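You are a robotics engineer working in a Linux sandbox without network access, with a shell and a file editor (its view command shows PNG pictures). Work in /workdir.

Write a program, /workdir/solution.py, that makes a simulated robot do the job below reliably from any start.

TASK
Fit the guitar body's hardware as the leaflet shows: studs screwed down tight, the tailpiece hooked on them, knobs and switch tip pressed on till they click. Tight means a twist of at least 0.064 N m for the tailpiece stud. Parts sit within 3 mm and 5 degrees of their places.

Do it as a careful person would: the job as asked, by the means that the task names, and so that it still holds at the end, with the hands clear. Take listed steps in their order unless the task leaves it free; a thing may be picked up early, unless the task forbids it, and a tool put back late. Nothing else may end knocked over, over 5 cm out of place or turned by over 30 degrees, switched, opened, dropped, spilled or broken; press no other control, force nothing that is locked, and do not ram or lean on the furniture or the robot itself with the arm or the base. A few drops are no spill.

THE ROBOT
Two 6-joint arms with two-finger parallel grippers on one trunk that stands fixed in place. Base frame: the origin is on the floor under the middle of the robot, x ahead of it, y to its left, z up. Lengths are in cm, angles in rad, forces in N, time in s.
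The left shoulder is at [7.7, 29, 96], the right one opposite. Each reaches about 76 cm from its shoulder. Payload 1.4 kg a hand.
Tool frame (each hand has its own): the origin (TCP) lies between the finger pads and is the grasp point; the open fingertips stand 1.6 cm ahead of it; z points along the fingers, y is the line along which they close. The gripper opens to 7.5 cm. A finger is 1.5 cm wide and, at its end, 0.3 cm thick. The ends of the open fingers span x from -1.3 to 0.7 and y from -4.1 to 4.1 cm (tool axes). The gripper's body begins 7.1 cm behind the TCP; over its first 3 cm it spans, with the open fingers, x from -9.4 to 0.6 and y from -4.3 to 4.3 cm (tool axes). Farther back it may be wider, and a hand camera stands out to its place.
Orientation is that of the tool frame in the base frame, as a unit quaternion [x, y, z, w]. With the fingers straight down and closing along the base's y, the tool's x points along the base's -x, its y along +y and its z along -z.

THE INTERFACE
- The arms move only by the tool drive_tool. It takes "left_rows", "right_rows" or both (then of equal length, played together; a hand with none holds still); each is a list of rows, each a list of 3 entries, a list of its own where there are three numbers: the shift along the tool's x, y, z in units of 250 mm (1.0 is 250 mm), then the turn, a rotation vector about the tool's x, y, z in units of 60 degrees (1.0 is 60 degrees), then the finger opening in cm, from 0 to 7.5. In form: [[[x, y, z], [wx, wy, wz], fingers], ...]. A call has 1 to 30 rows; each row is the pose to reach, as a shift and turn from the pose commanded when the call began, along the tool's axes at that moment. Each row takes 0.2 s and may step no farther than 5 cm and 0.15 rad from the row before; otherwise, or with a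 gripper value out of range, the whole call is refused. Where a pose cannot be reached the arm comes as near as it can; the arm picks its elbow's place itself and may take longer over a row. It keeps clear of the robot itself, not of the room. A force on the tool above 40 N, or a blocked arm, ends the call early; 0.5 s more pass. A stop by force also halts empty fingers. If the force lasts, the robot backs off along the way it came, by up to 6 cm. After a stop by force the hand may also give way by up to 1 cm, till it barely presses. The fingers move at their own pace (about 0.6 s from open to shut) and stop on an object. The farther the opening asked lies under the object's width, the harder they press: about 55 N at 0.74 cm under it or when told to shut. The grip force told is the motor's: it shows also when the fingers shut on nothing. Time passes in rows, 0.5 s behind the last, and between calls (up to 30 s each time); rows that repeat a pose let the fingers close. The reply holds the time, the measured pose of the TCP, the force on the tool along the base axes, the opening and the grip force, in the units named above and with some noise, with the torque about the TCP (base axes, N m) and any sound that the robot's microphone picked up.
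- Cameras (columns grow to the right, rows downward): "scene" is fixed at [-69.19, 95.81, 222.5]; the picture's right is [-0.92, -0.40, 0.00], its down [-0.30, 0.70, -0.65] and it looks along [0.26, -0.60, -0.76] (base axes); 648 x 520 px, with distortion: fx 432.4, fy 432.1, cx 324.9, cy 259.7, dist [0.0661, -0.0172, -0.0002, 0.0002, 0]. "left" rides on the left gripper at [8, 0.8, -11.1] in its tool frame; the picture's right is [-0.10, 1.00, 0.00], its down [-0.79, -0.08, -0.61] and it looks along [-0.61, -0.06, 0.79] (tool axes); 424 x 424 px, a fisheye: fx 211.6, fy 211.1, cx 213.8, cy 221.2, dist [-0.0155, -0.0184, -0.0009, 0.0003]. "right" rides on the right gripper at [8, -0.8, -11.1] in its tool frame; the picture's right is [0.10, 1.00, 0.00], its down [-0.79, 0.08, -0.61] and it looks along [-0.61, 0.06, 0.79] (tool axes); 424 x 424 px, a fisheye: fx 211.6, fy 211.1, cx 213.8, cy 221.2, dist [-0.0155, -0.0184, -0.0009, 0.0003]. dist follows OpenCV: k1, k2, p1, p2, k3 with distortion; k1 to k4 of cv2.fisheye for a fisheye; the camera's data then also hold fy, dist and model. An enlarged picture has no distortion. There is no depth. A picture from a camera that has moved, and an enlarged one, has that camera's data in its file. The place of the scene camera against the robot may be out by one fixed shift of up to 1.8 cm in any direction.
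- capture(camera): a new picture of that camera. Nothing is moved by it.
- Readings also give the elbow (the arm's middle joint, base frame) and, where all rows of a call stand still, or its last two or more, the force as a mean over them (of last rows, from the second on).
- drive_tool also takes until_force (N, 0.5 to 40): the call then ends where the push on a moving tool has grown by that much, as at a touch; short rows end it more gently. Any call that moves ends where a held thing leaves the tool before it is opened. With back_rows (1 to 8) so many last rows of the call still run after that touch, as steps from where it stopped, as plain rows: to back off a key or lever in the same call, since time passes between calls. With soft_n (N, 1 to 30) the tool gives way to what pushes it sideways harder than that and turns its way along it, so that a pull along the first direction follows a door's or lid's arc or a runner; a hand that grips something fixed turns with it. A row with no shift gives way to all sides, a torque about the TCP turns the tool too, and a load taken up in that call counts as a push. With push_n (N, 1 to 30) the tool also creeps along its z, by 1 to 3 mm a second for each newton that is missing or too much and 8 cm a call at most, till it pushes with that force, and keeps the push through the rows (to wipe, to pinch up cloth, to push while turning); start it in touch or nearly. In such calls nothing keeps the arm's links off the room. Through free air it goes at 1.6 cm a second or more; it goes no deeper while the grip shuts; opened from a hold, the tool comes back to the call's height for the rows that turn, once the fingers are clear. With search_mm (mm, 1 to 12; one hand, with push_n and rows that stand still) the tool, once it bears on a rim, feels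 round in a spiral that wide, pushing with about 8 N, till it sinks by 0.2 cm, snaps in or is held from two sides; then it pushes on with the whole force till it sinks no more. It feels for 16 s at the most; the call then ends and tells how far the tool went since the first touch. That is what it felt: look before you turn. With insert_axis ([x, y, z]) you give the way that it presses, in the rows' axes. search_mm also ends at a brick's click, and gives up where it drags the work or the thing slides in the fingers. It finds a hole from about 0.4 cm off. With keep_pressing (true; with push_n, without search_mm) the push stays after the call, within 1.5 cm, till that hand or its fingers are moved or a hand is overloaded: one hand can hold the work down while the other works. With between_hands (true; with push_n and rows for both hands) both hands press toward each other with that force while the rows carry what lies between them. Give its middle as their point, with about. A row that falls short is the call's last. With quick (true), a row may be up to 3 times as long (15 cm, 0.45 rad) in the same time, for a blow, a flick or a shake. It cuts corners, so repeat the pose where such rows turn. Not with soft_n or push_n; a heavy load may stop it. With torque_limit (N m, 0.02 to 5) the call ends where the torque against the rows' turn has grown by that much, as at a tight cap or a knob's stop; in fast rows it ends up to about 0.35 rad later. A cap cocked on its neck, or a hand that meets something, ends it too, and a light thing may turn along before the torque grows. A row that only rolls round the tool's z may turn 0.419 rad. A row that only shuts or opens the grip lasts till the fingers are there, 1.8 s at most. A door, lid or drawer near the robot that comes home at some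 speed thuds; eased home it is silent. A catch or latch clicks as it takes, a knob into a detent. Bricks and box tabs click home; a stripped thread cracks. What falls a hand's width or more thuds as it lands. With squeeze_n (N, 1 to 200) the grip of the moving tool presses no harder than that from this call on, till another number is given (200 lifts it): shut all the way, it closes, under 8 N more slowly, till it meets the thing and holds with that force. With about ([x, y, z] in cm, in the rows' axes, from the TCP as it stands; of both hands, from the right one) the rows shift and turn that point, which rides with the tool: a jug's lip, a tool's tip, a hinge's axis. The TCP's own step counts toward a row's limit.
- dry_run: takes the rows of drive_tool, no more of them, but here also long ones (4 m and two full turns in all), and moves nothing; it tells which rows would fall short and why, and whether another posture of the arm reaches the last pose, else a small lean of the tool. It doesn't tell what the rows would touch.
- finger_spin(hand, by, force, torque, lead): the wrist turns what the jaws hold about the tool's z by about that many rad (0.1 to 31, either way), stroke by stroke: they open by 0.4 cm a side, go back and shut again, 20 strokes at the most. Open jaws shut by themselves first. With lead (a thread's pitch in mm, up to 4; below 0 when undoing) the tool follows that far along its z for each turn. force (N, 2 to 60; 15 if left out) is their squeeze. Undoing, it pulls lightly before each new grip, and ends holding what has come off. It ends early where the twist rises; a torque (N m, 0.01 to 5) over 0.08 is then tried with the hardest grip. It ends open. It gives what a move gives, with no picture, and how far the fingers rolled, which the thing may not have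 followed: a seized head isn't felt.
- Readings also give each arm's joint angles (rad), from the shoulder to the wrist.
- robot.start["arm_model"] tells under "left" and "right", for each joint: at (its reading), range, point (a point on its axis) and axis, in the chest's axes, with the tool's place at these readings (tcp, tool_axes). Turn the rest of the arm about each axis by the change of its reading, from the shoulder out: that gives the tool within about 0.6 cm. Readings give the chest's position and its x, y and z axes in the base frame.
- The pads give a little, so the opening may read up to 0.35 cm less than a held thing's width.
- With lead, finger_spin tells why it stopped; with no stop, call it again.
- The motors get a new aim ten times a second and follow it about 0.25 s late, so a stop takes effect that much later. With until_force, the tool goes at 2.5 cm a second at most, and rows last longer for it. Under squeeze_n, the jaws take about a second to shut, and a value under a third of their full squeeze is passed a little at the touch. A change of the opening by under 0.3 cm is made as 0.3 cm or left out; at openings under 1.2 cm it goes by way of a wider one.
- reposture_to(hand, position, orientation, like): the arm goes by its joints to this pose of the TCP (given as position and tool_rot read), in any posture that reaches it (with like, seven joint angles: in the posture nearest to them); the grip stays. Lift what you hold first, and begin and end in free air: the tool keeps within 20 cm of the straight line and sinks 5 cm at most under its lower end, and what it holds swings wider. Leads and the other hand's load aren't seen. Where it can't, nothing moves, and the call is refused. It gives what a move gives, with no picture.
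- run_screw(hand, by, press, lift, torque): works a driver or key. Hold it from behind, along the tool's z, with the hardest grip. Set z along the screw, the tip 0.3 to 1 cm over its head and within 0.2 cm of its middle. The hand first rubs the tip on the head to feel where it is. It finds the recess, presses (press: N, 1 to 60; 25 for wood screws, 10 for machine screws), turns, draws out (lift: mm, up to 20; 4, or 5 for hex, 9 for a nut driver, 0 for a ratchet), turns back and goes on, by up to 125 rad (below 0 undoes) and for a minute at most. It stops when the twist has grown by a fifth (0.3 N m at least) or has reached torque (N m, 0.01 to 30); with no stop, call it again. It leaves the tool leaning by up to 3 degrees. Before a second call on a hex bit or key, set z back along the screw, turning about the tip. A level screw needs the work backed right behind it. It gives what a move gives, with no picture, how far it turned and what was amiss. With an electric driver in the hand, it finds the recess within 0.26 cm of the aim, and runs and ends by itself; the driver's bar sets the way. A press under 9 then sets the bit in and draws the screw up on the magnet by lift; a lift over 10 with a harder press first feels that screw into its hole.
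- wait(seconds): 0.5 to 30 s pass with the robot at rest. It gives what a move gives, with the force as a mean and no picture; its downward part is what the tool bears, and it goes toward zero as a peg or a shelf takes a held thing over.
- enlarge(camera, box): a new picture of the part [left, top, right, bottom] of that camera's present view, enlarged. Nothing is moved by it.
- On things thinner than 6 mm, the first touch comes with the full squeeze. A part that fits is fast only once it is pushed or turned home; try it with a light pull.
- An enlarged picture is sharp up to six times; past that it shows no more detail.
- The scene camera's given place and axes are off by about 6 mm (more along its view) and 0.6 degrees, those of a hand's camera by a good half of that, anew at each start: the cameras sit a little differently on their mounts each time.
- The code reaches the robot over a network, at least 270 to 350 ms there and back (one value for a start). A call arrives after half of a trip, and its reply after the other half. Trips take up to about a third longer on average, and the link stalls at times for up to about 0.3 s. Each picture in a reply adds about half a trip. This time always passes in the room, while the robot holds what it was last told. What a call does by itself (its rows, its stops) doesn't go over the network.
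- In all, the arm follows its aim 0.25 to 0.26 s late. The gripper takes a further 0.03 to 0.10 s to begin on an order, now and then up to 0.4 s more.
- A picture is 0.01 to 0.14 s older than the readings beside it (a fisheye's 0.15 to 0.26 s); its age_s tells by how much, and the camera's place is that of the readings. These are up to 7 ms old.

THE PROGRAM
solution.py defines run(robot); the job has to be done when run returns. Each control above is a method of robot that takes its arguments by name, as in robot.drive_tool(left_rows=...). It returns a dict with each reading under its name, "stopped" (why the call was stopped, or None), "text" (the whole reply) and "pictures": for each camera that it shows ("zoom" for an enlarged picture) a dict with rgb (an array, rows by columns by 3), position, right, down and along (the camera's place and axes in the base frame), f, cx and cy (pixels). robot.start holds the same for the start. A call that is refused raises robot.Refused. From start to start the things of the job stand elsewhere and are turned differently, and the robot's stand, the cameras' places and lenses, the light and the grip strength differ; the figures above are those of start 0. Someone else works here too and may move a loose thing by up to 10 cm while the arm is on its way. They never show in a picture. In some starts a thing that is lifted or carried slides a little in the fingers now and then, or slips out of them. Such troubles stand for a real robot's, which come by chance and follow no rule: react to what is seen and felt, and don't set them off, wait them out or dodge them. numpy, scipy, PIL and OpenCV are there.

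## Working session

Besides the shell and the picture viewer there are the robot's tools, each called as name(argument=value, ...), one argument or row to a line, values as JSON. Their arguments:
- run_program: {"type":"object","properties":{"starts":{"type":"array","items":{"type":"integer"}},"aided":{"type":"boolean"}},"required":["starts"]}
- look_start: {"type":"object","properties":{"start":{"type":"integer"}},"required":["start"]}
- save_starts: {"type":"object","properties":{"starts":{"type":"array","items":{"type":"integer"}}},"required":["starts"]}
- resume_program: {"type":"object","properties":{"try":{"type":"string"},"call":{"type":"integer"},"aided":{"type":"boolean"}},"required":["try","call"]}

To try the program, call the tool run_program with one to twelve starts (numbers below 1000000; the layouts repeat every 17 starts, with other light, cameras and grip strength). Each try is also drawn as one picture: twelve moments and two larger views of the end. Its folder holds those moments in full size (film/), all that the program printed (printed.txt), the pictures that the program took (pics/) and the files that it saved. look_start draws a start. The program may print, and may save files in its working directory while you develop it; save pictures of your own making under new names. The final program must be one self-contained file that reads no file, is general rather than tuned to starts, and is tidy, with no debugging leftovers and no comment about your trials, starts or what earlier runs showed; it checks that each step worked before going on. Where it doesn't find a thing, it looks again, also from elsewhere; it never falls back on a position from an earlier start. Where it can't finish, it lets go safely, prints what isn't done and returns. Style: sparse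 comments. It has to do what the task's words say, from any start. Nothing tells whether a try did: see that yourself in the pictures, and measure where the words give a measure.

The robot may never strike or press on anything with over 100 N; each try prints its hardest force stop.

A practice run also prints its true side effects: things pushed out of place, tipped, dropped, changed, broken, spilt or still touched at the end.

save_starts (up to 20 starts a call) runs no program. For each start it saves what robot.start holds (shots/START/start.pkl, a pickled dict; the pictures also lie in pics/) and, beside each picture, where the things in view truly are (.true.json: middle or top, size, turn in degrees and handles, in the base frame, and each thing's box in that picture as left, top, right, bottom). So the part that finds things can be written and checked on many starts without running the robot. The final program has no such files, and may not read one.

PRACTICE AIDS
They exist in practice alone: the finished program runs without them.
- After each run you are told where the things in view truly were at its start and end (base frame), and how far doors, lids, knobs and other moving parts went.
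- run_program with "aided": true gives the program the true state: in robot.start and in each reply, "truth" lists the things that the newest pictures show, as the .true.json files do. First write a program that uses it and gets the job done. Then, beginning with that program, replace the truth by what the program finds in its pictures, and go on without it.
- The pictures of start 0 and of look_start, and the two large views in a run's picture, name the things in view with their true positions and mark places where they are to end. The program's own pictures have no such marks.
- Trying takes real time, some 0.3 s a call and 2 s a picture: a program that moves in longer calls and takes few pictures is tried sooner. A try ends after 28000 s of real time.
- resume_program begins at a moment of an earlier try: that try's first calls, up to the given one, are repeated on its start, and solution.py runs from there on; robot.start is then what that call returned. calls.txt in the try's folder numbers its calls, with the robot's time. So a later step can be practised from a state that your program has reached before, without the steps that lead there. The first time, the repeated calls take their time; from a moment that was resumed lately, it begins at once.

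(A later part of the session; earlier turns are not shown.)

```bash
cd /workdir; cat src/a_geom.py src/b_shape.py src/c_body.py src/d_shot.py
```

```text
"""Fits the hardware of a guitar body with two soft arms and their hand cameras.

Everything is planned in the body's frame (cm): z is up and zero on the body's top face,
y runs from the neck to the tail.
"""
import copy
from contextlib import suppress

import cv2
import numpy as np
from scipy.interpolate import CubicSpline
from scipy.spatial.transform import Rotation

inv, norm = np.linalg.inv, np.linalg.norm
X, Y, Z = np.eye(3)
DOWN = np.diag([-1.0, 1.0, -1.0])


class Trouble(Exception):
    """A step went wrong and may be tried again."""


class Hopeless(Exception):
    """A step can't be done."""


# ---------------------------------------------------------------- geometry

def rot(v):
    return cv2.Rodrigues(np.asarray(v, float))[0]


def turn(axis, degrees):
    a, K = np.radians(degrees)[..., None, None], np.cross(np.eye(3), axis)
    return np.eye(3) + np.sin(a) * K + (1 - np.cos(a)) * K @ K


def log(R):
    return Rotation.from_matrix(R).as_rotvec()


def unit(v):
    v = np.asarray(v, float)
    return v / np.maximum(norm(v, axis=-1, keepdims=True), 1e-12)


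def pose(p=(0, 0, 0), R=np.eye(3)):
    T = np.zeros(np.broadcast_shapes(np.shape(p)[:-1], R.shape[:-2]) + (4, 4))
    T[..., :3, :3], T[..., :3, 3], T[..., 3, 3] = R, p, 1
    return T


def raised(T, height):
    return pose(np.multiply.outer(height, Z)) @ T


def apply(T, P):
    return np.asarray(P, float) @ T[:3, :3].T + T[:3, 3]


def placed(T, points):
    """The same points under each of many poses."""
    return points @ np.swapaxes(T[..., :3, :3], -1, -2) + T[..., None, :3, 3]


def moved(T, x, pivot=None):
    """T shifted by x[:3] and turned by x[3:] about the pivot, both in outer axes."""
    c = T[:3, 3] if pivot is None else pivot
    R = rot(x[3:])
    return pose(c + R @ (T[:3, 3] - c) + x[:3], R @ T[:3, :3])


def gap(A, B):
    """The shift and turn that take pose A to pose B."""
    return np.r_[B[:3, 3] - A[:3, 3], log(B[:3, :3] @ A[:3, :3].T)]


def swing(a, b):
    """The smallest rotation that takes direction a to direction b."""
    c = np.cross(a, b)
    if norm(c) < 1e-9:
        return np.eye(3) if np.dot(a, b) > 0 else rot(np.pi * unit(np.cross(a, [1, 2, 3])))
    return rot(unit(c) * np.arctan2(norm(c), np.dot(a, b)))


def angle(a, b):
    return np.degrees(np.arccos(np.clip((unit(a) * unit(b)).sum(-1), -1, 1)))


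def heading(v):
    return np.degrees(np.arctan2(v[1], v[0]))


def level(degrees):
    return turn(Z, degrees) @ X


def grid(low, high, step, z):
    x, y = np.meshgrid(np.arange(low[0], high[0], step), np.arange(low[1], high[1], step), indexing='ij')
    return np.stack([x, y, np.full_like(x, z, float)], -1)


def combinations(*values):
    return [v.ravel() for v in np.meshgrid(*values, indexing='ij')]


# ---------------------------------------------------------------- shapes
# edges(eye) gives the visible edge samples of a shape as an array of (point, tangent, outward).

def ring(r, z, n):
    a = (np.arange(n) + 0.5) * 2 * np.pi / n
    out = np.c_[np.cos(a), np.sin(a), 0 * a]
    return np.stack([r * out + z * Z, np.cross(Z, out), out], 1)


def stroke(a, b, out, step):
    a, b = np.asarray(a, float), np.asarray(b, float)
    n = max(1, round(norm(b - a) / step))
    points = a + (b - a) * ((np.arange(n) + 0.5) / n)[:, None]
    return np.stack([points, np.tile(unit(b - a), (n, 1)), np.tile(out, (n, 1))], 1)


def loop(corners, z, step):
    """Samples along a polygon that runs anticlockwise."""
    c = np.c_[corners, np.full(len(corners), z)]
    return np.vstack([stroke(a, b, unit(np.cross(b - a, Z)), step) for a, b in zip(c, np.roll(c, -1, 0))])


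def rounded(length, width, r, n=4):
    a = np.concatenate([(k + np.linspace(0, 1, n + 1 if r else 1)) * np.pi / 2 for k in range(4)])
    centres = np.repeat([[1, 1], [-1, 1], [-1, -1], [1, -1]], len(a) // 4, 0) * [length / 2 - r, width / 2 - r]
    points = centres + r * np.c_[np.cos(a), np.sin(a)]
    return points[norm(points - np.roll(points, 1, 0), axis=1) > 1e-6]


class Solid:
    def unhidden(self, samples, eye):
        steps = np.geomspace(0.03, self.span, 24)[:, None]
        points = samples[:, None, 0] + unit(eye - samples[:, 0])[:, None] * steps
        return samples[~self.inside(points).any(1)]

    def edges(self, eye):
        return self.unhidden(self.all_edges(eye), eye)


class Lathe(Solid):
    """A solid of revolution about z; the profile is a list of (radius, z) with rising z."""

    def __init__(self, profile, rims, step=0.12):
        self.r, self.z = np.array(profile, float).T
        self.step = step
        self.rims = np.vstack([ring(r, z, max(8, round(2 * np.pi * r / step))) for r, z in rims])
        self.rims[:, 2] += np.sign(self.rims[:, :1, 2] - self.z.mean()) * Z
        self.span = np.hypot(2 * self.r.max(), np.ptp(self.z))
        self.points = np.vstack([ring(r, z, 16)[:, 0] for r, z in profile])

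    def inside(self, P):
        return (norm(P[..., :2], axis=-1) < np.interp(P[..., 2], self.z, self.r, 0, 0) - 0.005)

    def all_edges(self, eye):
        found = [self.rims]
        for r0, z0, r1, z1 in zip(self.r, self.z, self.r[1:], self.z[1:]):
            if z1 - z0 > 0.08:
                cos = (r0 + (r1 - r0) / (z1 - z0) * (eye[2] - z0)) / (norm(eye[:2]) + 1e-9)
                for side in (-1, 1) if abs(cos) < 0.95 else ():
                    out = level(heading(eye) + side * np.degrees(np.arccos(cos)))
                    found.append(stroke(r0 * out + z0 * Z, r1 * out + z1 * Z, out, self.step))
        return np.vstack(found)


class Prism(Solid):
    """A convex polygon drawn up from z0 to z1."""

    def __init__(self, corners, z0, z1, step=0.3, foot=True):
        corners = np.asarray(corners, float)
        self.z0, self.z1 = z0, z1
        self.rims = np.vstack([loop(corners, z, step) + [[0, 0, 0], [0, 0, 0], [0, 0, up]]
                               for z, up in ((z1, 1), (z0, -1))[:1 + foot]])
        self.corners, self.step = corners, step
        self.normals = unit((np.roll(corners, -1, 0) - corners) @ [[0, -1], [1, 0]])
        self.limits = (self.normals * corners).sum(1)
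        self.points = np.vstack([np.c_[corners, np.full(len(corners), z)] for z in (z0, z1)])
        self.span = norm(np.ptp(self.points, axis=0))

    def inside(self, P):
        within = (P[..., :2] @ self.normals.T < self.limits - 0.005).all(-1)
        return within & (P[..., 2] > self.z0 + 0.005) & (P[..., 2] < self.z1 - 0.005)

    def all_edges(self, eye):
        front = self.normals @ eye[:2] > self.limits
        sides = [stroke(np.r_[self.corners[i], self.z0], np.r_[self.corners[i], self.z1],
                        np.r_[self.normals[i] + self.normals[i - 1], 0], self.step)
                 for i in np.flatnonzero(front != np.roll(front, 1))]
        return np.vstack([self.rims] + sides)


class Group(Solid):
    def __init__(self, *solids, marks=np.zeros((0, 3, 3))):
        self.solids, self.marks = solids, marks
        self.points = np.vstack([s.points for s in solids])
        self.span = norm(np.ptp(self.points, axis=0))

    def inside(self, P):
        return np.any([s.inside(P) for s in self.solids], 0)

    def all_edges(self, eye):
        return np.vstack([s.all_edges(eye) for s in self.solids] + [self.marks])


class Placed(Solid):
    def __init__(self, solid, T):
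        self.solid, self.T, self.back = solid, T, inv(T)
        self.points, self.span = apply(T, solid.points), solid.span

    def inside(self, P):
        return self.solid.inside(apply(self.back, P))

    def all_edges(self, eye):
        return carried(self.T, self.solid.all_edges(apply(self.back, eye)))


def block(low, high, step=0.15):
    centre, size = np.add(low, high) / 2, np.abs(np.subtract(high, low))
    return Prism(rounded(size[0], size[1], 0) + centre[:2], low[2], high[2], step)


def carried(T, samples):
    return samples @ T[:3, :3].T + [T[:3, 3], [0, 0, 0], [0, 0, 0]]


def shifted(samples, at):
    return samples + [np.r_[at, 0][:3], [0, 0, 0], [0, 0, 0]]


# ---------------------------------------------------------------- the guitar body

TABLE, MAT, RAILS = -4.4, -4.2, -2.1
CAVITIES = np.array([[0, -9.22], [0, -0.40]])
POSTS = np.array([[-3.715, 4.216], [3.715, 4.216]])
BUSHINGS = np.array([[4.113, 8.828], [-4.113, 8.828]])
POTS = np.array([[-9.233, 2.205], [-11.236, 7.42], [-9.625, 12.83]])
SWITCH = np.array([-9.018, -12.536])
OUTLINE = np.array([
#OUTLINE#
])

POST = Lathe([(0.79, 0.45), (0.79, 0.7), (0.2, 0.7), (0.2, 1.49), (0.1, 1.64)], [(0.79, 0.7), (0.1, 1.64)], 0.25)
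BUSHING = Lathe([(0.625, 0), (0.625, 0.12)], [(0.625, 0.12), (0.42, 0.12)], 0.2)
POT = Group(Prism(ring(0.72, 0, 6)[:, 0, :2] @ turn(Z, 30)[:2, :2], 0, 0.31, 0.25, foot=False),
            Lathe([(0.295, 0.31), (0.295, 1.26), (0.207, 1.43)], [(0.207, 1.43)], 0.2))
LEVER = Lathe([(0.8, 0), (0.8, 0.18), (0.5, 0.18), (0.5, 0.76), (0.18, 0.76), (0.18, 1.76), (0.1, 1.91)],
              [(0.8, 0.18), (0.5, 0.76)], 0.2)


class Body:
    def __init__(self):
        curve = CubicSpline(np.arange(len(OUTLINE)), np.c_[OUTLINE, np.zeros(len(OUTLINE))])
        t = np.arange(0, len(OUTLINE) - 1, 0.25)
        self.rim, self.along = curve(t), unit(curve(t, 1))
        self.out = np.cross(self.along, Z)
        self.fittings = [(at, shape) for places, shape in
                         ((POSTS, POST), (BUSHINGS, BUSHING), (POTS, POT), ([SWITCH], LEVER)) for at in places]
        self.cavities = [shifted(loop(rounded(8.71, 3.6, 0.72, 2), 0, 0.5), at) * [[1], [1], [-1]] for at in CAVITIES]
        self.mat = loop(rounded(32, 40, 0), MAT, 1.2)
        self.plan = np.zeros((400, 480), np.uint8)
        cv2.fillPoly(self.plan, [np.round(self.rim[:, 1::-1] * 10 + [240, 200]).astype(np.int32)], 1)
        x, y = np.mgrid[-20:20:0.1, -24:24:0.1]
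        hollow = (abs(x) < 4.4) & (y < 1.5) & (abs(y - CAVITIES[:, 1].mean()) > 2.6)
        self.inland = cv2.distanceTransform(self.plan * ~hollow, cv2.DIST_L2, 5) / 10

    def flat(self, P):
        """How far points are from the edge of the top face and from its hollows."""
        i = np.clip(np.round(P[..., :2] * 10 + [200, 240]).astype(int), 0, [399, 479])
        return self.inland[i[..., 0], i[..., 1]]

    def covers(self, P):
        i = np.clip(np.round(P[..., :2] * 10 + [200, 240]).astype(int), 0, [399, 479])
        return self.plan[i[..., 0], i[..., 1]] > 0

    def outline(self, eye, radius=0.45):
        """The skyline of the rounded top edge, where the wall faces away from the eye."""
        view = self.rim - radius * (self.out + Z) - eye
        away = (view * self.out).sum(1)
        normal = unit(self.out * -view[:, 2:] + Z * away[:, None])
        samples = np.stack([view + eye + radius * normal, self.along, normal], 1)
        return samples[(away > 0.5) & ~self.covers(self.rim + unit(view * [1, 1, 0]) * 1.5)]

    def edges(self, eye):
        toward = eye - self.mat[:, 0]
        rise = np.linspace(0.3, -MAT + 0.6, 6)[:, None, None] / toward[:, 2:]
        mat = self.mat[~self.covers(self.mat[:, 0] + toward * rise).any(0)]
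        fittings = [shifted(shape.edges(eye - np.r_[at, 0]), at) for at, shape in self.fittings]
        return np.vstack([self.outline(eye), mat] + self.cavities + fittings)


# ---------------------------------------------------------------- pictures

def sample(image, u):
    u = np.asarray(u, np.float32)
    flat = u.reshape(-1, 2)
    flat = np.pad(flat, ((0, -len(flat) % 256 or 256), (0, 0))).reshape(-1, 256, 2)
    values = cv2.remap(image, flat, None, cv2.INTER_LINEAR, borderMode=cv2.BORDER_REPLICATE)
    return values.reshape((-1,) + image.shape[2:])[:u.size // 2].reshape(u.shape[:-1] + image.shape[2:])


class Shot:
    """A picture and the pose T of the camera that took it."""

    def __init__(self, picture, T):
        self.T = T
        self.k = np.array(picture['dist']) if picture.get('model') == 'fisheye' else None
        self.f = np.array([picture['f'], picture.get('fy', picture['f'])])
        self.c = np.array([picture['cx'], picture['cy']]) - (0 if self.k is None else 0.5)
        self.rgb = cv2.GaussianBlur(picture['rgb'].astype(np.float32), (0, 0), 0.8)
        self.size = np.array(self.rgb.shape[1::-1])
        self.seen = np.zeros(self.rgb.shape[:2], np.float32)
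        self.seen[3:-3, 3:-3] = 1
        if self.k is not None:
            self.seen *= norm(self.pixels() - self.c, axis=-1) < 0.93 * self.f[0]

    @property
    def eye(self):
        return self.T[:3, 3]

    def pixels(self):
        return np.stack(np.meshgrid(np.arange(self.size[0]), np.arange(self.size[1])), -1)

    def project(self, P):
        C = (np.asarray(P, float) - self.eye) @ self.T[:3, :3]
        if self.k is None:
            return C[..., :2] / np.maximum(C[..., 2:], 0.05) * self.f + self.c
        r = norm(C[..., :2], axis=-1, keepdims=True) + 1e-9
        t = np.minimum(np.arctan2(r, C[..., 2:]), 1.6)
        return C[..., :2] / r * t * np.polyval(np.r_[self.k[::-1], 1], t * t) * self.f + self.c

    def ray(self, u):
        x = (np.asarray(u, float) - self.c) / self.f
        r = t = norm(x, axis=-1, keepdims=True) + 1e-9
        if self.k is None:
            t = np.arctan(r)
        else:
            for _ in range(6):
                t = np.minimum(r / np.polyval(np.r_[self.k[::-1], 1], t * t), 1.6)
        return np.concatenate([x / r * np.sin(t), np.cos(t)], -1) @ self.T[:3, :3].T

    def on_level(self, u, z):
        d = self.ray(u)
        return self.eye + d * (z - self.eye[2]) / np.minimum(d[..., 2:], -0.02)

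    def scale(self, P):
        """Pixels per cm at a point."""
        across = unit(np.cross(P - self.eye, self.T[:3, 1]))
        return norm(self.project(P + 0.01 * across) - self.project(P), axis=-1) * 100

    def shows(self, P):
        return sample(self.seen, self.project(P)) > 0.99

    def block(self, points, margin=2):
        """Marks the convex hull of some points as hidden."""
        points = np.asarray(points, float)
        if self.k is not None:
            step = np.linspace(0, 1, 5)[:, None, None, None]
            few = points[::1 + len(points) // 24]
            points = np.vstack([points, (few * step + few[:, None] * (1 - step)).reshape(-1, 3)])
        points = points[(points - self.eye) @ self.T[:3, 2] > 0.5]
        if len(points) > 2:
            hull = cv2.convexHull(np.round(np.clip(self.project(points), -9000, 9000)).astype(np.int32))
            cv2.fillConvexPoly(self.seen, hull, 0)
            cv2.polylines(self.seen, [hull], True, 0, 2 * int(margin) + 1)

    def plan(self, P):
        """The logarithm of the colours, with the hues stressed, over a grid of points; and which of them show."""
        middle = P[len(P) // 2, len(P) // 2]
        u, blur = self.project(P), 0.4 * self.scale(middle) * norm(P[1, 0] - P[0, 0])
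        colour = np.log(30 + sample(cv2.GaussianBlur(self.rgb, (0, 0), blur) if blur > 0.6 else self.rgb, u))
        return 2.5 * colour - 1.5 * colour.mean(-1, keepdims=True), sample(self.seen, u)

    def teal(self):
        r, g = self.rgb[..., 0], self.rgb[..., 1]
        return 250 * np.clip((g - r) / (g + r + 25), -0.02, 0.2)


def match(samples, shot, reach, channel=None):
    """Seeks an edge across each sample. With a channel, it must fall toward the outside."""
    P = samples[:, 0]
    u = shot.project(P)
    along = unit(shot.project(P + 0.01 * samples[:, 1]) - u)
    n = along[:, ::-1] * [1, -1]
    n *= np.where((n * (shot.project(P + 0.01 * samples[:, 2]) - u)).sum(1) < 0, -1, 1)[:, None]
    offset = np.arange(-np.ceil(reach) - 1.5, np.ceil(reach) + 1.6, 0.5)
    line = u[:, None] + n[:, None] * offset[:, None]
    image = shot.rgb if channel is None else channel
    profile = sum(sample(image, line + k * along[:, None]) for k in (-1.2, 0, 1.2)) / 3
    rise = profile[:, 2:] - profile[:, :-2]
    if channel is None:
        strength = 100 * norm(rise, axis=2) / (40 + profile[:, 1:-1].mean(2))
    else:
        strength = -rise
    a, b, c, offset = strength[:, :-2], strength[:, 1:-1], strength[:, 2:], offset[2:-2]
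    clear = sample(shot.seen, line[:, 2:-2]) > 0.99
    peak = (b >= a) & (b > c) & (b > 3.5) & clear
    score = peak * np.sqrt(np.clip(b, 0, 25)) * np.exp(-0.5 * (offset / (0.7 * reach)) ** 2)
    i, k = np.arange(len(u)), score.argmax(1)
    a, b, c = a[i, k], b[i, k], c[i, k]
    shift = offset[k] + np.clip(0.25 * (a - c) / np.minimum(a - 2 * b + c, -1e-6), -0.25, 0.25)
    return u + n * shift[:, None], n, (score[i, k] > 0) * np.minimum(b / 10, 1)


class Fit:
    """Moves a shape's pose T until its edges lie on those of the pictures.

    The prior is a covariance (or six deviations) of the shift and of the turn about the pivot.
    """

    def __init__(self, shape, T, shots, prior, reaches, pivot=None, channel=None, mean=None):
        pivot = T[:3, 3] if pivot is None else pivot
        prior = np.asarray(prior, float)
        stiff = inv(np.diag(prior ** 2) if prior.ndim == 1 else prior)
        channels = [channel(shot) if channel else None for shot in shots]
        mean = T if mean is None else mean
        x, self.T = np.r_[apply(T @ inv(mean), pivot) - pivot, gap(mean, T)[3:]], T
        for reach in reaches:
            found = []
            for shot, image in zip(shots, channels):
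                local = shape.edges(apply(inv(self.T), shot.eye))
                samples = carried(self.T, local)
                keep = shot.shows(samples[:, 0])
                if keep.sum() > 2:
                    px = np.clip(reach * np.median(shot.scale(samples[keep, 0])), 1.5, 45)
                    found.append((shot, local[keep, 0], max(px / 3, 0.6), *match(samples[keep], shot, px, image)))
            for _ in range(4):
                self.info, pull, self.hits = np.zeros((6, 6)), np.zeros(6), [np.zeros((0, 4))]
                for shot, local, sigma, u, n, weight in found:
                    P = apply(self.T, local)
                    here = shot.project(P)
                    r = ((here - u) * n).sum(1)
                    G = ((shot.project(P + 0.01 * np.eye(3)[:, None]) - here) * n).sum(2).T * 100
                    J = np.c_[G, np.cross(P - pivot - x[:3], G)]
                    w = weight / (1 + (r / (1.5 * sigma)) ** 2) ** 2
                    self.hits.append(np.c_[w, P])
                    self.info += J.T * w @ J / sigma ** 2
                    pull += J.T @ (w * r) / sigma ** 2
                x = x - np.linalg.solve(self.info + stiff, pull + stiff @ x)
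                self.T = moved(mean, x, pivot)
        self.x, self.hits = x, np.vstack(self.hits)
        self.support = self.hits[:, 0].sum() / max(len(self.hits), 12)

    def all_round(self, shot):
        """Like the support, but low unless edges were found on every side."""
        if len(self.hits) < 12:
            return 0
        u = shot.project(self.hits[:, 1:])
        u = np.linalg.svd(u - u.mean(0), full_matrices=False)[0]
        sector = np.round(np.arctan2(*u.T) * 4 / np.pi).astype(int) % 8
        shares = (np.bincount(sector, self.hits[:, 0], 8) + 0.2) / (np.bincount(sector, minlength=8) + 1)
        return np.exp(np.log(shares + 0.02).mean())
```

```bash
cd /workdir; cat src/e_chain.py src/f_arm.py src/g_sight.py
```

```text
# ---------------------------------------------------------------- kinematics

JOINTS = [0, 1, 3, 4, 5, 6]


def lever(r):
    """Carries a shift and turn over to a point that lies r farther on."""
    M = np.eye(6)
    M[:3, 3:] = np.cross(np.eye(3), r).T
    return M


def frame(columns, p=(0, 0, 0)):
    return pose(p, Rotation.from_matrix(np.array(columns, float).T).as_matrix())


class Chain:
    """An arm as the robot itself reckons it."""

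    MASSES = np.array([1.47, 0.98, 0.47, 0.4, 0.7])

    def __init__(self, model, chest):
        self.zero, self.range = np.array(model['at'])[JOINTS], np.array(model['range'])[JOINTS]
        self.points, self.axes = np.array(model['point'])[JOINTS] + chest, unit(model['axis'])[JOINTS]
        self.home = frame(model['tool_axes'], np.array(model['tcp']) + chest)

    def forward(self, q):
        """The tool's pose, its Jacobian and the torques of gravity."""
        R, t, axes, points = np.eye(3), np.zeros(3), np.zeros((6, 3)), np.zeros((6, 3))
        for i in range(6):
            axes[i], points[i] = R @ self.axes[i], R @ self.points[i] + t
            R = R @ rot(self.axes[i] * (q[i] - self.zero[i]))
            t = points[i] - R @ self.points[i]
        T = pose(t, R) @ self.home
        centres = np.vstack([(points[1:-1] + points[2:]) / 2, points[5] + T[:3, :3] @ [1, 0, 3]])
        moments = np.cumsum((self.MASSES[:, None] * centres)[::-1], 0)[::-1]
        moments -= np.cumsum(self.MASSES[::-1])[::-1, None] * points[1:]
        gravity = np.r_[0, 0.0981 * (axes[1:, 1] * moments[:, 0] - axes[1:, 0] * moments[:, 1])]
        return T, np.vstack([np.cross(axes, T[:3, 3] - points).T, axes.T]), gravity

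    def tool(self, q):
        T = np.eye(4)
        for i in range(6):
            R = turn(self.axes[i], np.degrees(q[..., i] - self.zero[i]))
            T = T @ pose(self.points[i] - R @ self.points[i], R)
        return T @ self.home

    def off_robot(self, P):
        """How far points are from the robot's own shelf and the foot of this arm."""
        shelf = norm(np.maximum(abs(P - [0, 0, 82]) - [15.3, 40.6, 2.5], 0), axis=-1)
        foot = np.hypot(norm(P[..., :2] - self.points[0, :2], axis=-1), np.maximum(abs(P[..., 2] - 90) - 8, 0)) - 4
        return np.minimum(shelf, foot)

    def apart(self, q, points):
        return self.off_robot(placed(self.tool(q), points)).min(-1)

    def postures(self, T):
        """Elbow-up joint angles for many poses at once; one out of reach gets a straight elbow."""
        x, z = T[..., :3, 0], T[..., :3, 2]
        wrist = T[..., :3, 3] - 4.4 * x - 16.63 * z - np.r_[self.points[0, :2], self.points[1, 2]]
        out, hand = unit(wrist * [1, 1, 0]), self.axes[0, 2]
        side = np.cross(Z, out)
        pitch = np.arctan2((z * out).sum(-1), z[..., 2]) % (2 * np.pi)
        r, h = (wrist * out).sum(-1) - 2 - 7.4 * np.sin(pitch), wrist[..., 2] - 7.4 * np.cos(pitch)
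        bend = np.arccos(np.clip((r * r + h * h - 26.4 ** 2 - 25.22 ** 2) / (2 * 26.4 * 25.22), -1, 1))
        shoulder = np.arctan2(r, h) - np.arctan2(25.22 * np.sin(bend), 26.4 + 25.22 * np.cos(bend))
        elbow, ahead = bend + 0.24, out * np.cos(pitch)[..., None] - Z * np.sin(pitch)[..., None]
        return np.stack([hand * np.arctan2(out[..., 1], out[..., 0]), shoulder, elbow, pitch - shoulder - elbow,
                         np.arccos(np.clip(hand * (z * side).sum(-1), -1, 1)),
                         -hand * np.arctan2((T[..., :3, 1] * ahead).sum(-1), (x * ahead).sum(-1))], -1)

    def room(self, q):
        """How far the joints are from their limits and the elbow from being straight."""
        return np.minimum(np.minimum(q - self.range[:, 0], self.range[:, 1] - q).min(-1), 0.4 * (q[..., 2] - 0.45))


class Calibration:
    """Learns from sightings of the body where the tool truly is at given joint readings.

    Unknown are the arm's base, its joints' offsets, their sag and backlash, and the tool's seat.
    """

    MEAN = np.r_[np.zeros(18), -0.002, -0.001, -0.0003, -0.0008, -0.001, -0.0008, np.zeros(6)]
    SPREAD = np.r_[3, 3, 0.8, 0.015, 0.015, 0.04, [0.04] * 6, 1e-6, 0.002, 0.004, 0.015, 0.02, 1e-6,
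                   [0.001] * 6, [0.15] * 3, [0.008] * 3]
    NOISE = np.diag(np.r_[[0.05] * 3, [0.002] * 3] ** 2)

    def __init__(self, chain, base):
        self.chain = chain
        self.restart(base)

    def restart(self, base):
        self.base, self.x, self.cov, self.sightings = base, self.MEAN.copy(), np.diag(self.SPREAD ** 2), []
        self.bias, self.bias_at = np.zeros(6), np.zeros(6)

    @property
    def shoulder(self):
        return apply(self.base, self.chain.points[1])

    @property
    def stand(self):
        return moved(self.base, self.x[:6], self.shoulder)

    def model(self, q, way):
        x, gravity, base = self.x, self.chain.forward(q)[2], self.stand
        T, J, _ = self.chain.forward(q + x[6:12] + x[12:18] * gravity + x[18:24] * way)
        T = base @ T @ pose(x[24:27], rot(x[27:]))
        J = np.kron(np.eye(2), base[:3, :3]) @ J
        return T, J, np.hstack([lever(T[:3, 3] - self.shoulder - x[:3]), J, J * gravity, J * way, np.kron(np.eye(2), T[:3, :3])])

    def predict(self, q, way):
        """The model, with what it missed at the latest sighting if that was near."""
        T, J, _ = self.model(q, way)
        return moved(T, self.bias * np.exp(-(norm(q - self.bias_at) / 0.6) ** 2)), J

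    def doubt(self, q, way):
        H = self.model(q, way)[2]
        return H @ self.cov @ H.T + 4 * self.NOISE

    def learn(self, q, way, T, info):
        weight = np.linalg.solve(np.eye(6) + info @ self.NOISE, info)
        self.sightings = [s for s in self.sightings if norm(s[0] - q) > 0.08][-50:] + [(q, way, T, weight)]
        for _ in range(3 if len(self.sightings) < 6 else 1):
            A, b = np.diag(self.SPREAD ** -2), (self.MEAN - self.x) / self.SPREAD ** 2
            for at, moving, seen, W in self.sightings:
                guess, _, H = self.model(at, moving)
                r = gap(guess, seen)
                trust = 1 / (1 + r @ W @ r / 30) if len(self.sightings) > 5 else 1
                A, b = A + trust * H.T @ W @ H, b + trust * H.T @ W @ r
            self.cov = inv(A)
            self.x = self.x + self.cov @ b
        self.bias, self.bias_at = self.NOISE @ weight @ gap(self.model(q, way)[0], T), q

    def solve(self, T, q, way=0):
        for _ in range(25):
            guess, J = self.predict(q, way)
            step = np.linalg.lstsq(J, gap(guess, T), rcond=None)[0]
            q = q + step / max(1, abs(step).max() / 0.5)
            if abs(step).max() < 2e-5:
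                return q
        return None

    def postures(self, T):
        return self.chain.postures(inv(self.stand) @ T) - self.x[6:12] - self.x[12:18] * [0, 10, 5, 1, 0, 0]

    def posture(self, T):
        q = self.solve(T, self.postures(T))
        if q is None or self.chain.room(q) < 0.02:
            raise Trouble('a pose is out of reach')
        return q


# ---------------------------------------------------------------- arms

SLACK = np.array([6, 25, 14, 13, 13, 13]) / 1000     # half of each joint's dead band
SAG = np.array([0, -4, -1, -1, 0, 0]) / 1000         # its middle
STIFFNESS = np.array([120, 120, 120, 10, 10, 10])    # N m / rad
SUBSETS = [np.flatnonzero([k >> j & 1 for j in range(6)]) for k in range(1, 64)]


class Fingers:
    """The outline of the fingertips in the tool frame."""

    def __init__(self, width):
        self.half = width / 2

    def edges(self, eye):
        outer = np.vstack([stroke([0.62, 0.31, 1.3], [0.58, 0.72, -0.9], Y, 0.15),
                           stroke([0.59, 0.07, 1.57], [0.59, 0.25, 1.57], Z, 0.04)])
        inner = np.vstack([stroke([0.45, 0.014, 1.6], [-0.55, 0.014, 1.6], -Y, 0.2),
                           stroke([-1.1, 0.02, 1.15], [-3.4, 0.07, -1.9], -Y, 0.4)])
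        return np.vstack([shifted(np.vstack([outer, inner]) if self.half - side * eye[1] > 0.5 else outer,
                                  [0, self.half]) * [1, side, 1] for side in (-1, 1)])

    def points(self):
        """Points all over the hand, its camera and the wrist."""
        z = np.array([1.7, 1.3, 0.9, 0.45, 0, -0.6, -1.2, -2, -2.8, -3.6, -4.4, -5.2, -6])
        back, thick = np.interp(z, [-7.1, -1.2, 1.7], [-9.4, -3, -0.75]), np.interp(z, [-6, -1.2, 1.7], [1.6, 0.8, 0.3])
        finger = np.vstack([np.c_[x + 0 * z, self.half + y * thick, z] for x in (back, 0.65) for y in (0, 1)]
                           + [np.c_[x * back, self.half + thick, z][::2] for x in (0, 0.5)])
        body = [loop(rounded(10, width, 0) - [4.4, 0], z, step)[:, 0] for z, width, step in
                ((-7.1, 9, 1.2), (-10, 11, 1.5), (-14, 9, 4), (-19, 8, 4), (-26, 8, 4))]
        camera = [(x, y, z) for x, z in ((4, -10.5), (7, -10), (8.5, -10.8), (9.8, -11.8), (10.5, -14))
                  for y in np.linspace(-2.5, 2.5, 5)]
        return np.vstack([finger, finger * [1, -1, 1], camera] + body)

    def hulls(self):
        levels = [(1.62, -0.8, 0.3), (-1.15, -3.0, 0.8), (-7.2, -9.4, 4.0)]
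        rings = [np.array([(x, self.half + y, z) for x in (0.66, back) for y in (0, thick)]) for z, back, thick in levels]
        fingers = [np.vstack(rings[k:k + 2]) * [1, side, 1] for k in (0, 1) for side in (-1, 1)]
        return fingers + [np.array([(x, y, z) for x in (1.2, -9.4) for y in (-7, 7) for z in (-6.6, -16)])]


class Arm:
    def __init__(self, robot, side, base):
        self.robot, self.side, self.grip, self.held, self.heard = robot, side, 7.5, None, ''
        self.chain = Chain(robot.start['arm_model'][side], robot.start['chest position'])
        self.cal = Calibration(self.chain, base)
        self.q, self.way = np.array(robot.start[side + '_joint angles'])[JOINTS], np.zeros(6)
        self.read(robot.start)
        self.aim, self.edges, self.adrift = self.q.copy(), SAG + np.outer([-1, 1], SLACK), False
        self.lens = robot.start['pictures'][side]
        self.mount = inv(self.chain.tool(self.q)) @ frame([self.lens[k] for k in ('right', 'down', 'along')],
                                                         self.lens['position'])

    def read(self, reply):
        q = np.array(reply[self.side + '_joint angles'])[JOINTS]
        T, J, _ = self.chain.forward(q)
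        q += J[:3].T @ np.linalg.solve(J[:3] @ J[:3].T + 800 * np.eye(3), reply[self.side + '_position'] - T[:3, 3])
        self.q = q
        self.width, self.twist = reply[self.side + '_gripper_width'], reply[self.side + '_torque'][2]
        self.heard += str(reply.get('heard') or '')
        return reply

    @property
    def tool(self):
        return self.cal.predict(self.q, self.way)[0]

    @property
    def camera(self):
        return self.tool @ self.mount

    def send(self, aims, **options):
        """Commands a list of joint angles, in as many rows and calls as they need."""
        steps = [self.aim]
        for aim in aims:
            d = gap(self.chain.tool(steps[-1]), self.chain.tool(aim))
            count = max(norm(d[:3]) / 4.5, norm(d[3:]) / (0.42 if options.get('quick') else 0.135))
            steps += list(np.linspace(steps[-1], aim, int(count) + 2)[1:])
        for first in range(1, len(steps), 30):
            origin = inv(self.chain.tool(self.aim))
            shifts = [origin @ self.chain.tool(aim) for aim in steps[first:first + 30]]
            rows = [[list(D[:3, 3] / 25), list(log(D[:3, :3]) * 3 / np.pi), self.grip] for D in shifts]
            reply = self.read(self.robot.drive_tool(**{self.side + '_rows': rows}, **options))
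            self.aim = steps[first:first + 30][-1]
            if reply['stopped'] or 'out of reach' in reply['text']:
                self.aim, self.adrift = self.q.copy(), True
                if not reply['stopped']:
                    raise Trouble('the %s arm fell short' % self.side)
                break
        return reply

    def anchor(self):
        """Commands the aim outright, since after a stop the commanded pose is known only roughly."""
        T = self.chain.tool(self.aim)
        with suppress(self.robot.Refused):
            self.read(self.robot.reposture_to(hand=self.side, position=list(T[:3, 3]), like=list(np.insert(self.aim, 2, 0)),
                                              orientation=list(Rotation.from_matrix(T[:3, :3]).as_quat())))
            self.adrift = False

    def follow(self, path, hold=2, free=True, **options):
        """Moves freely along joint angles, each joint led by its dead band, and eases off at the end."""
        start, last, way, aims = self.q, self.q, np.zeros(6), []
        for q in path:
            moving = abs(q - last) > 0.001
            turned = np.where(moving, np.sign(q - last), way)
            lead = np.where(turned > 0, self.edges[1], np.where(turned < 0, self.edges[0], self.aim - self.q))
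            if (turned != way).any():
                aims.append(last + lead - turned * 0.3 * SLACK)
            way, last = turned, np.where(moving, q, last)
            aims.append(last + lead)
        self.way = np.where(way, way, self.way)
        reply = self.send(aims + aims[-1:] * hold + [aims[-1] - 0.5 * way * SLACK], **options)
        short = last - self.q
        if not free:
            return reply
        if reply['stopped'] or abs(short).max() > 0.06:
            self.send([self.q + np.clip(self.aim - self.q, *self.edges)])
            self.adrift = True
            raise Trouble('the %s arm was held up (%s)' % (self.side, reply['stopped']))
        stuck = abs(self.q - start) < 0.0008
        change = np.where(stuck, way * 0.002 + short * 0.4, short * 0.4)
        self.edges += np.array([way < 0, way > 0]) * np.clip(change, -0.005, 0.005)
        self.edges = np.clip(self.edges, SAG + np.outer([-2, 0.1], SLACK), SAG + np.outer([-0.1, 2], SLACK))
        return reply

    def reach(self, T, near, way):
        q = self.cal.solve(T, near, way)
        if q is None or self.chain.room(q) < 0:
            raise Trouble('a pose is out of reach')
        return q

    def path(self, T, step=2.5):
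        """Joint angles along a straight line."""
        here = self.tool
        d, path = gap(here, T), [self.q]
        for share in np.linspace(0, 1, int(max(norm(d[:3]), 28 * norm(d[3:])) / step) + 2)[1:]:
            q = self.reach(moved(here, share * d), path[-1], self.way)
            path.append(self.reach(moved(here, share * d), q, np.where(abs(q - self.q) > 0.004, np.sign(q - self.q), self.way)))
        return path[1:]

    def line(self, T, step=2.5, **options):
        return self.follow(self.path(T, step), **options)

    def settle(self, T, within, point=(0, 0, 0), tries=12):
        """Nudges the joints that help most, until a point of the tool is in place.

        within holds the errors allowed: along x, y, z in cm, and about them in degrees.
        """
        within = np.r_[within[:3], np.radians(within[3:])]
        for _ in range(tries):
            here, J = self.cal.predict(self.q, self.way)
            scale = lever(here[:3, :3] @ point) / within[:, None]
            error, J = scale @ gap(here, T), scale @ J
            if norm(error) < 1:
                return True
            best = np.inf
            for joints in SUBSETS:
                A = J[:, joints]
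                step = np.linalg.solve(A.T @ A + 100 * np.eye(len(joints)), A.T @ error)
                cost = norm(error - A @ step) ** 2 + norm(A * 0.0015) ** 2
                if cost < best and abs(step).min() > 0.0005:
                    best, change = cost, np.bincount(joints, step, 6)
            if best == np.inf:
                return True
            lash = -self.cal.x[18:24] * (np.sign(change) - self.way) * (change != 0)
            self.follow([self.q + np.sign(change) * np.maximum(abs(change + lash), 0.0011)], hold=1)
        return False

    def push(self, T, force, point):
        """Bears with a force on what holds a point of the tool near the pose T."""
        q = self.path(T)[-1]
        here, J = self.cal.predict(q, self.way)
        bend = (lever(here[:3, :3] @ point) @ J)[:3].T @ force / 100 / STIFFNESS
        aim = q + SAG + bend + np.clip(3 * bend, -SLACK, SLACK)
        return self.send(list(np.linspace(self.aim, aim, 4)[1:]) + [aim] * 2)

    def relax(self):
        self.send(list(np.linspace(self.aim, self.q + SAG, 4)[1:]) + [self.q + SAG])

    def feel(self, T, within, point, tries=3):
        """Settles where something may be in the way, which must not be taken for the joints' friction."""
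        edges = self.edges.copy()
        try:
            return self.settle(T, within, point, tries)
        finally:
            self.edges = edges

    def jaws(self, width, **options):
        self.grip = width
        return self.send([self.aim] * 3, **options)

    def picture(self, at=None, span=3.0, fingers=True):
        """The whole view, or the part of it that is span cm wide about a point."""
        if at is None:
            picture = self.robot.capture(camera=self.side)['pictures'][self.side]
        else:
            whole = Shot(self.lens, self.camera)
            half = np.clip(whole.scale(at) * span / 2, 12, 130)
            u = np.clip(whole.project(at), half, whole.size - half)
            box = [int(round(v)) for v in np.r_[u - half, u + half]]
            picture = self.robot.enlarge(camera=self.side, box=box)['pictures']['zoom']
        shot = Shot(picture, self.camera)
        for hull in Fingers(self.width).hulls() if fingers else ():
            shot.block(apply(self.tool, hull), 3)
        return shot


# ---------------------------------------------------------------- finding the body

class Skyline:
    def __init__(self, body):
        self.edges = body.outline


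def body_in(shot, body):
    """Where the body's plan best covers the teal of a picture, and how much of it does."""
    P = grid(shot.eye[:2] - 60, shot.eye[:2] + 60, 0.6, 0)
    u = shot.project(P)
    dull = sample(shot.rgb, u).min(-1) < 215
    votes = (np.where(sample(shot.teal(), u) > 28, 1, -0.6 * dull) * shot.shows(P)).astype(np.float32)
    local, best = grid([-24, -24], [24.1, 24.1], 0.6, 0), (0, None)
    for yaw in range(-180, 180, 5):
        inside = body.covers(local @ turn(Z, yaw)).astype(np.float32)
        plan = 2 * inside - cv2.dilate(inside, np.ones((9, 9)))
        score = cv2.matchTemplate(votes, plan, cv2.TM_CCORR) / inside.sum()
        i, j = np.unravel_index(score.argmax(), score.shape)
        if score[i, j] > best[0]:
            best = score[i, j], pose(P[i + 40, j + 40], turn(Z, yaw))
    return best
```

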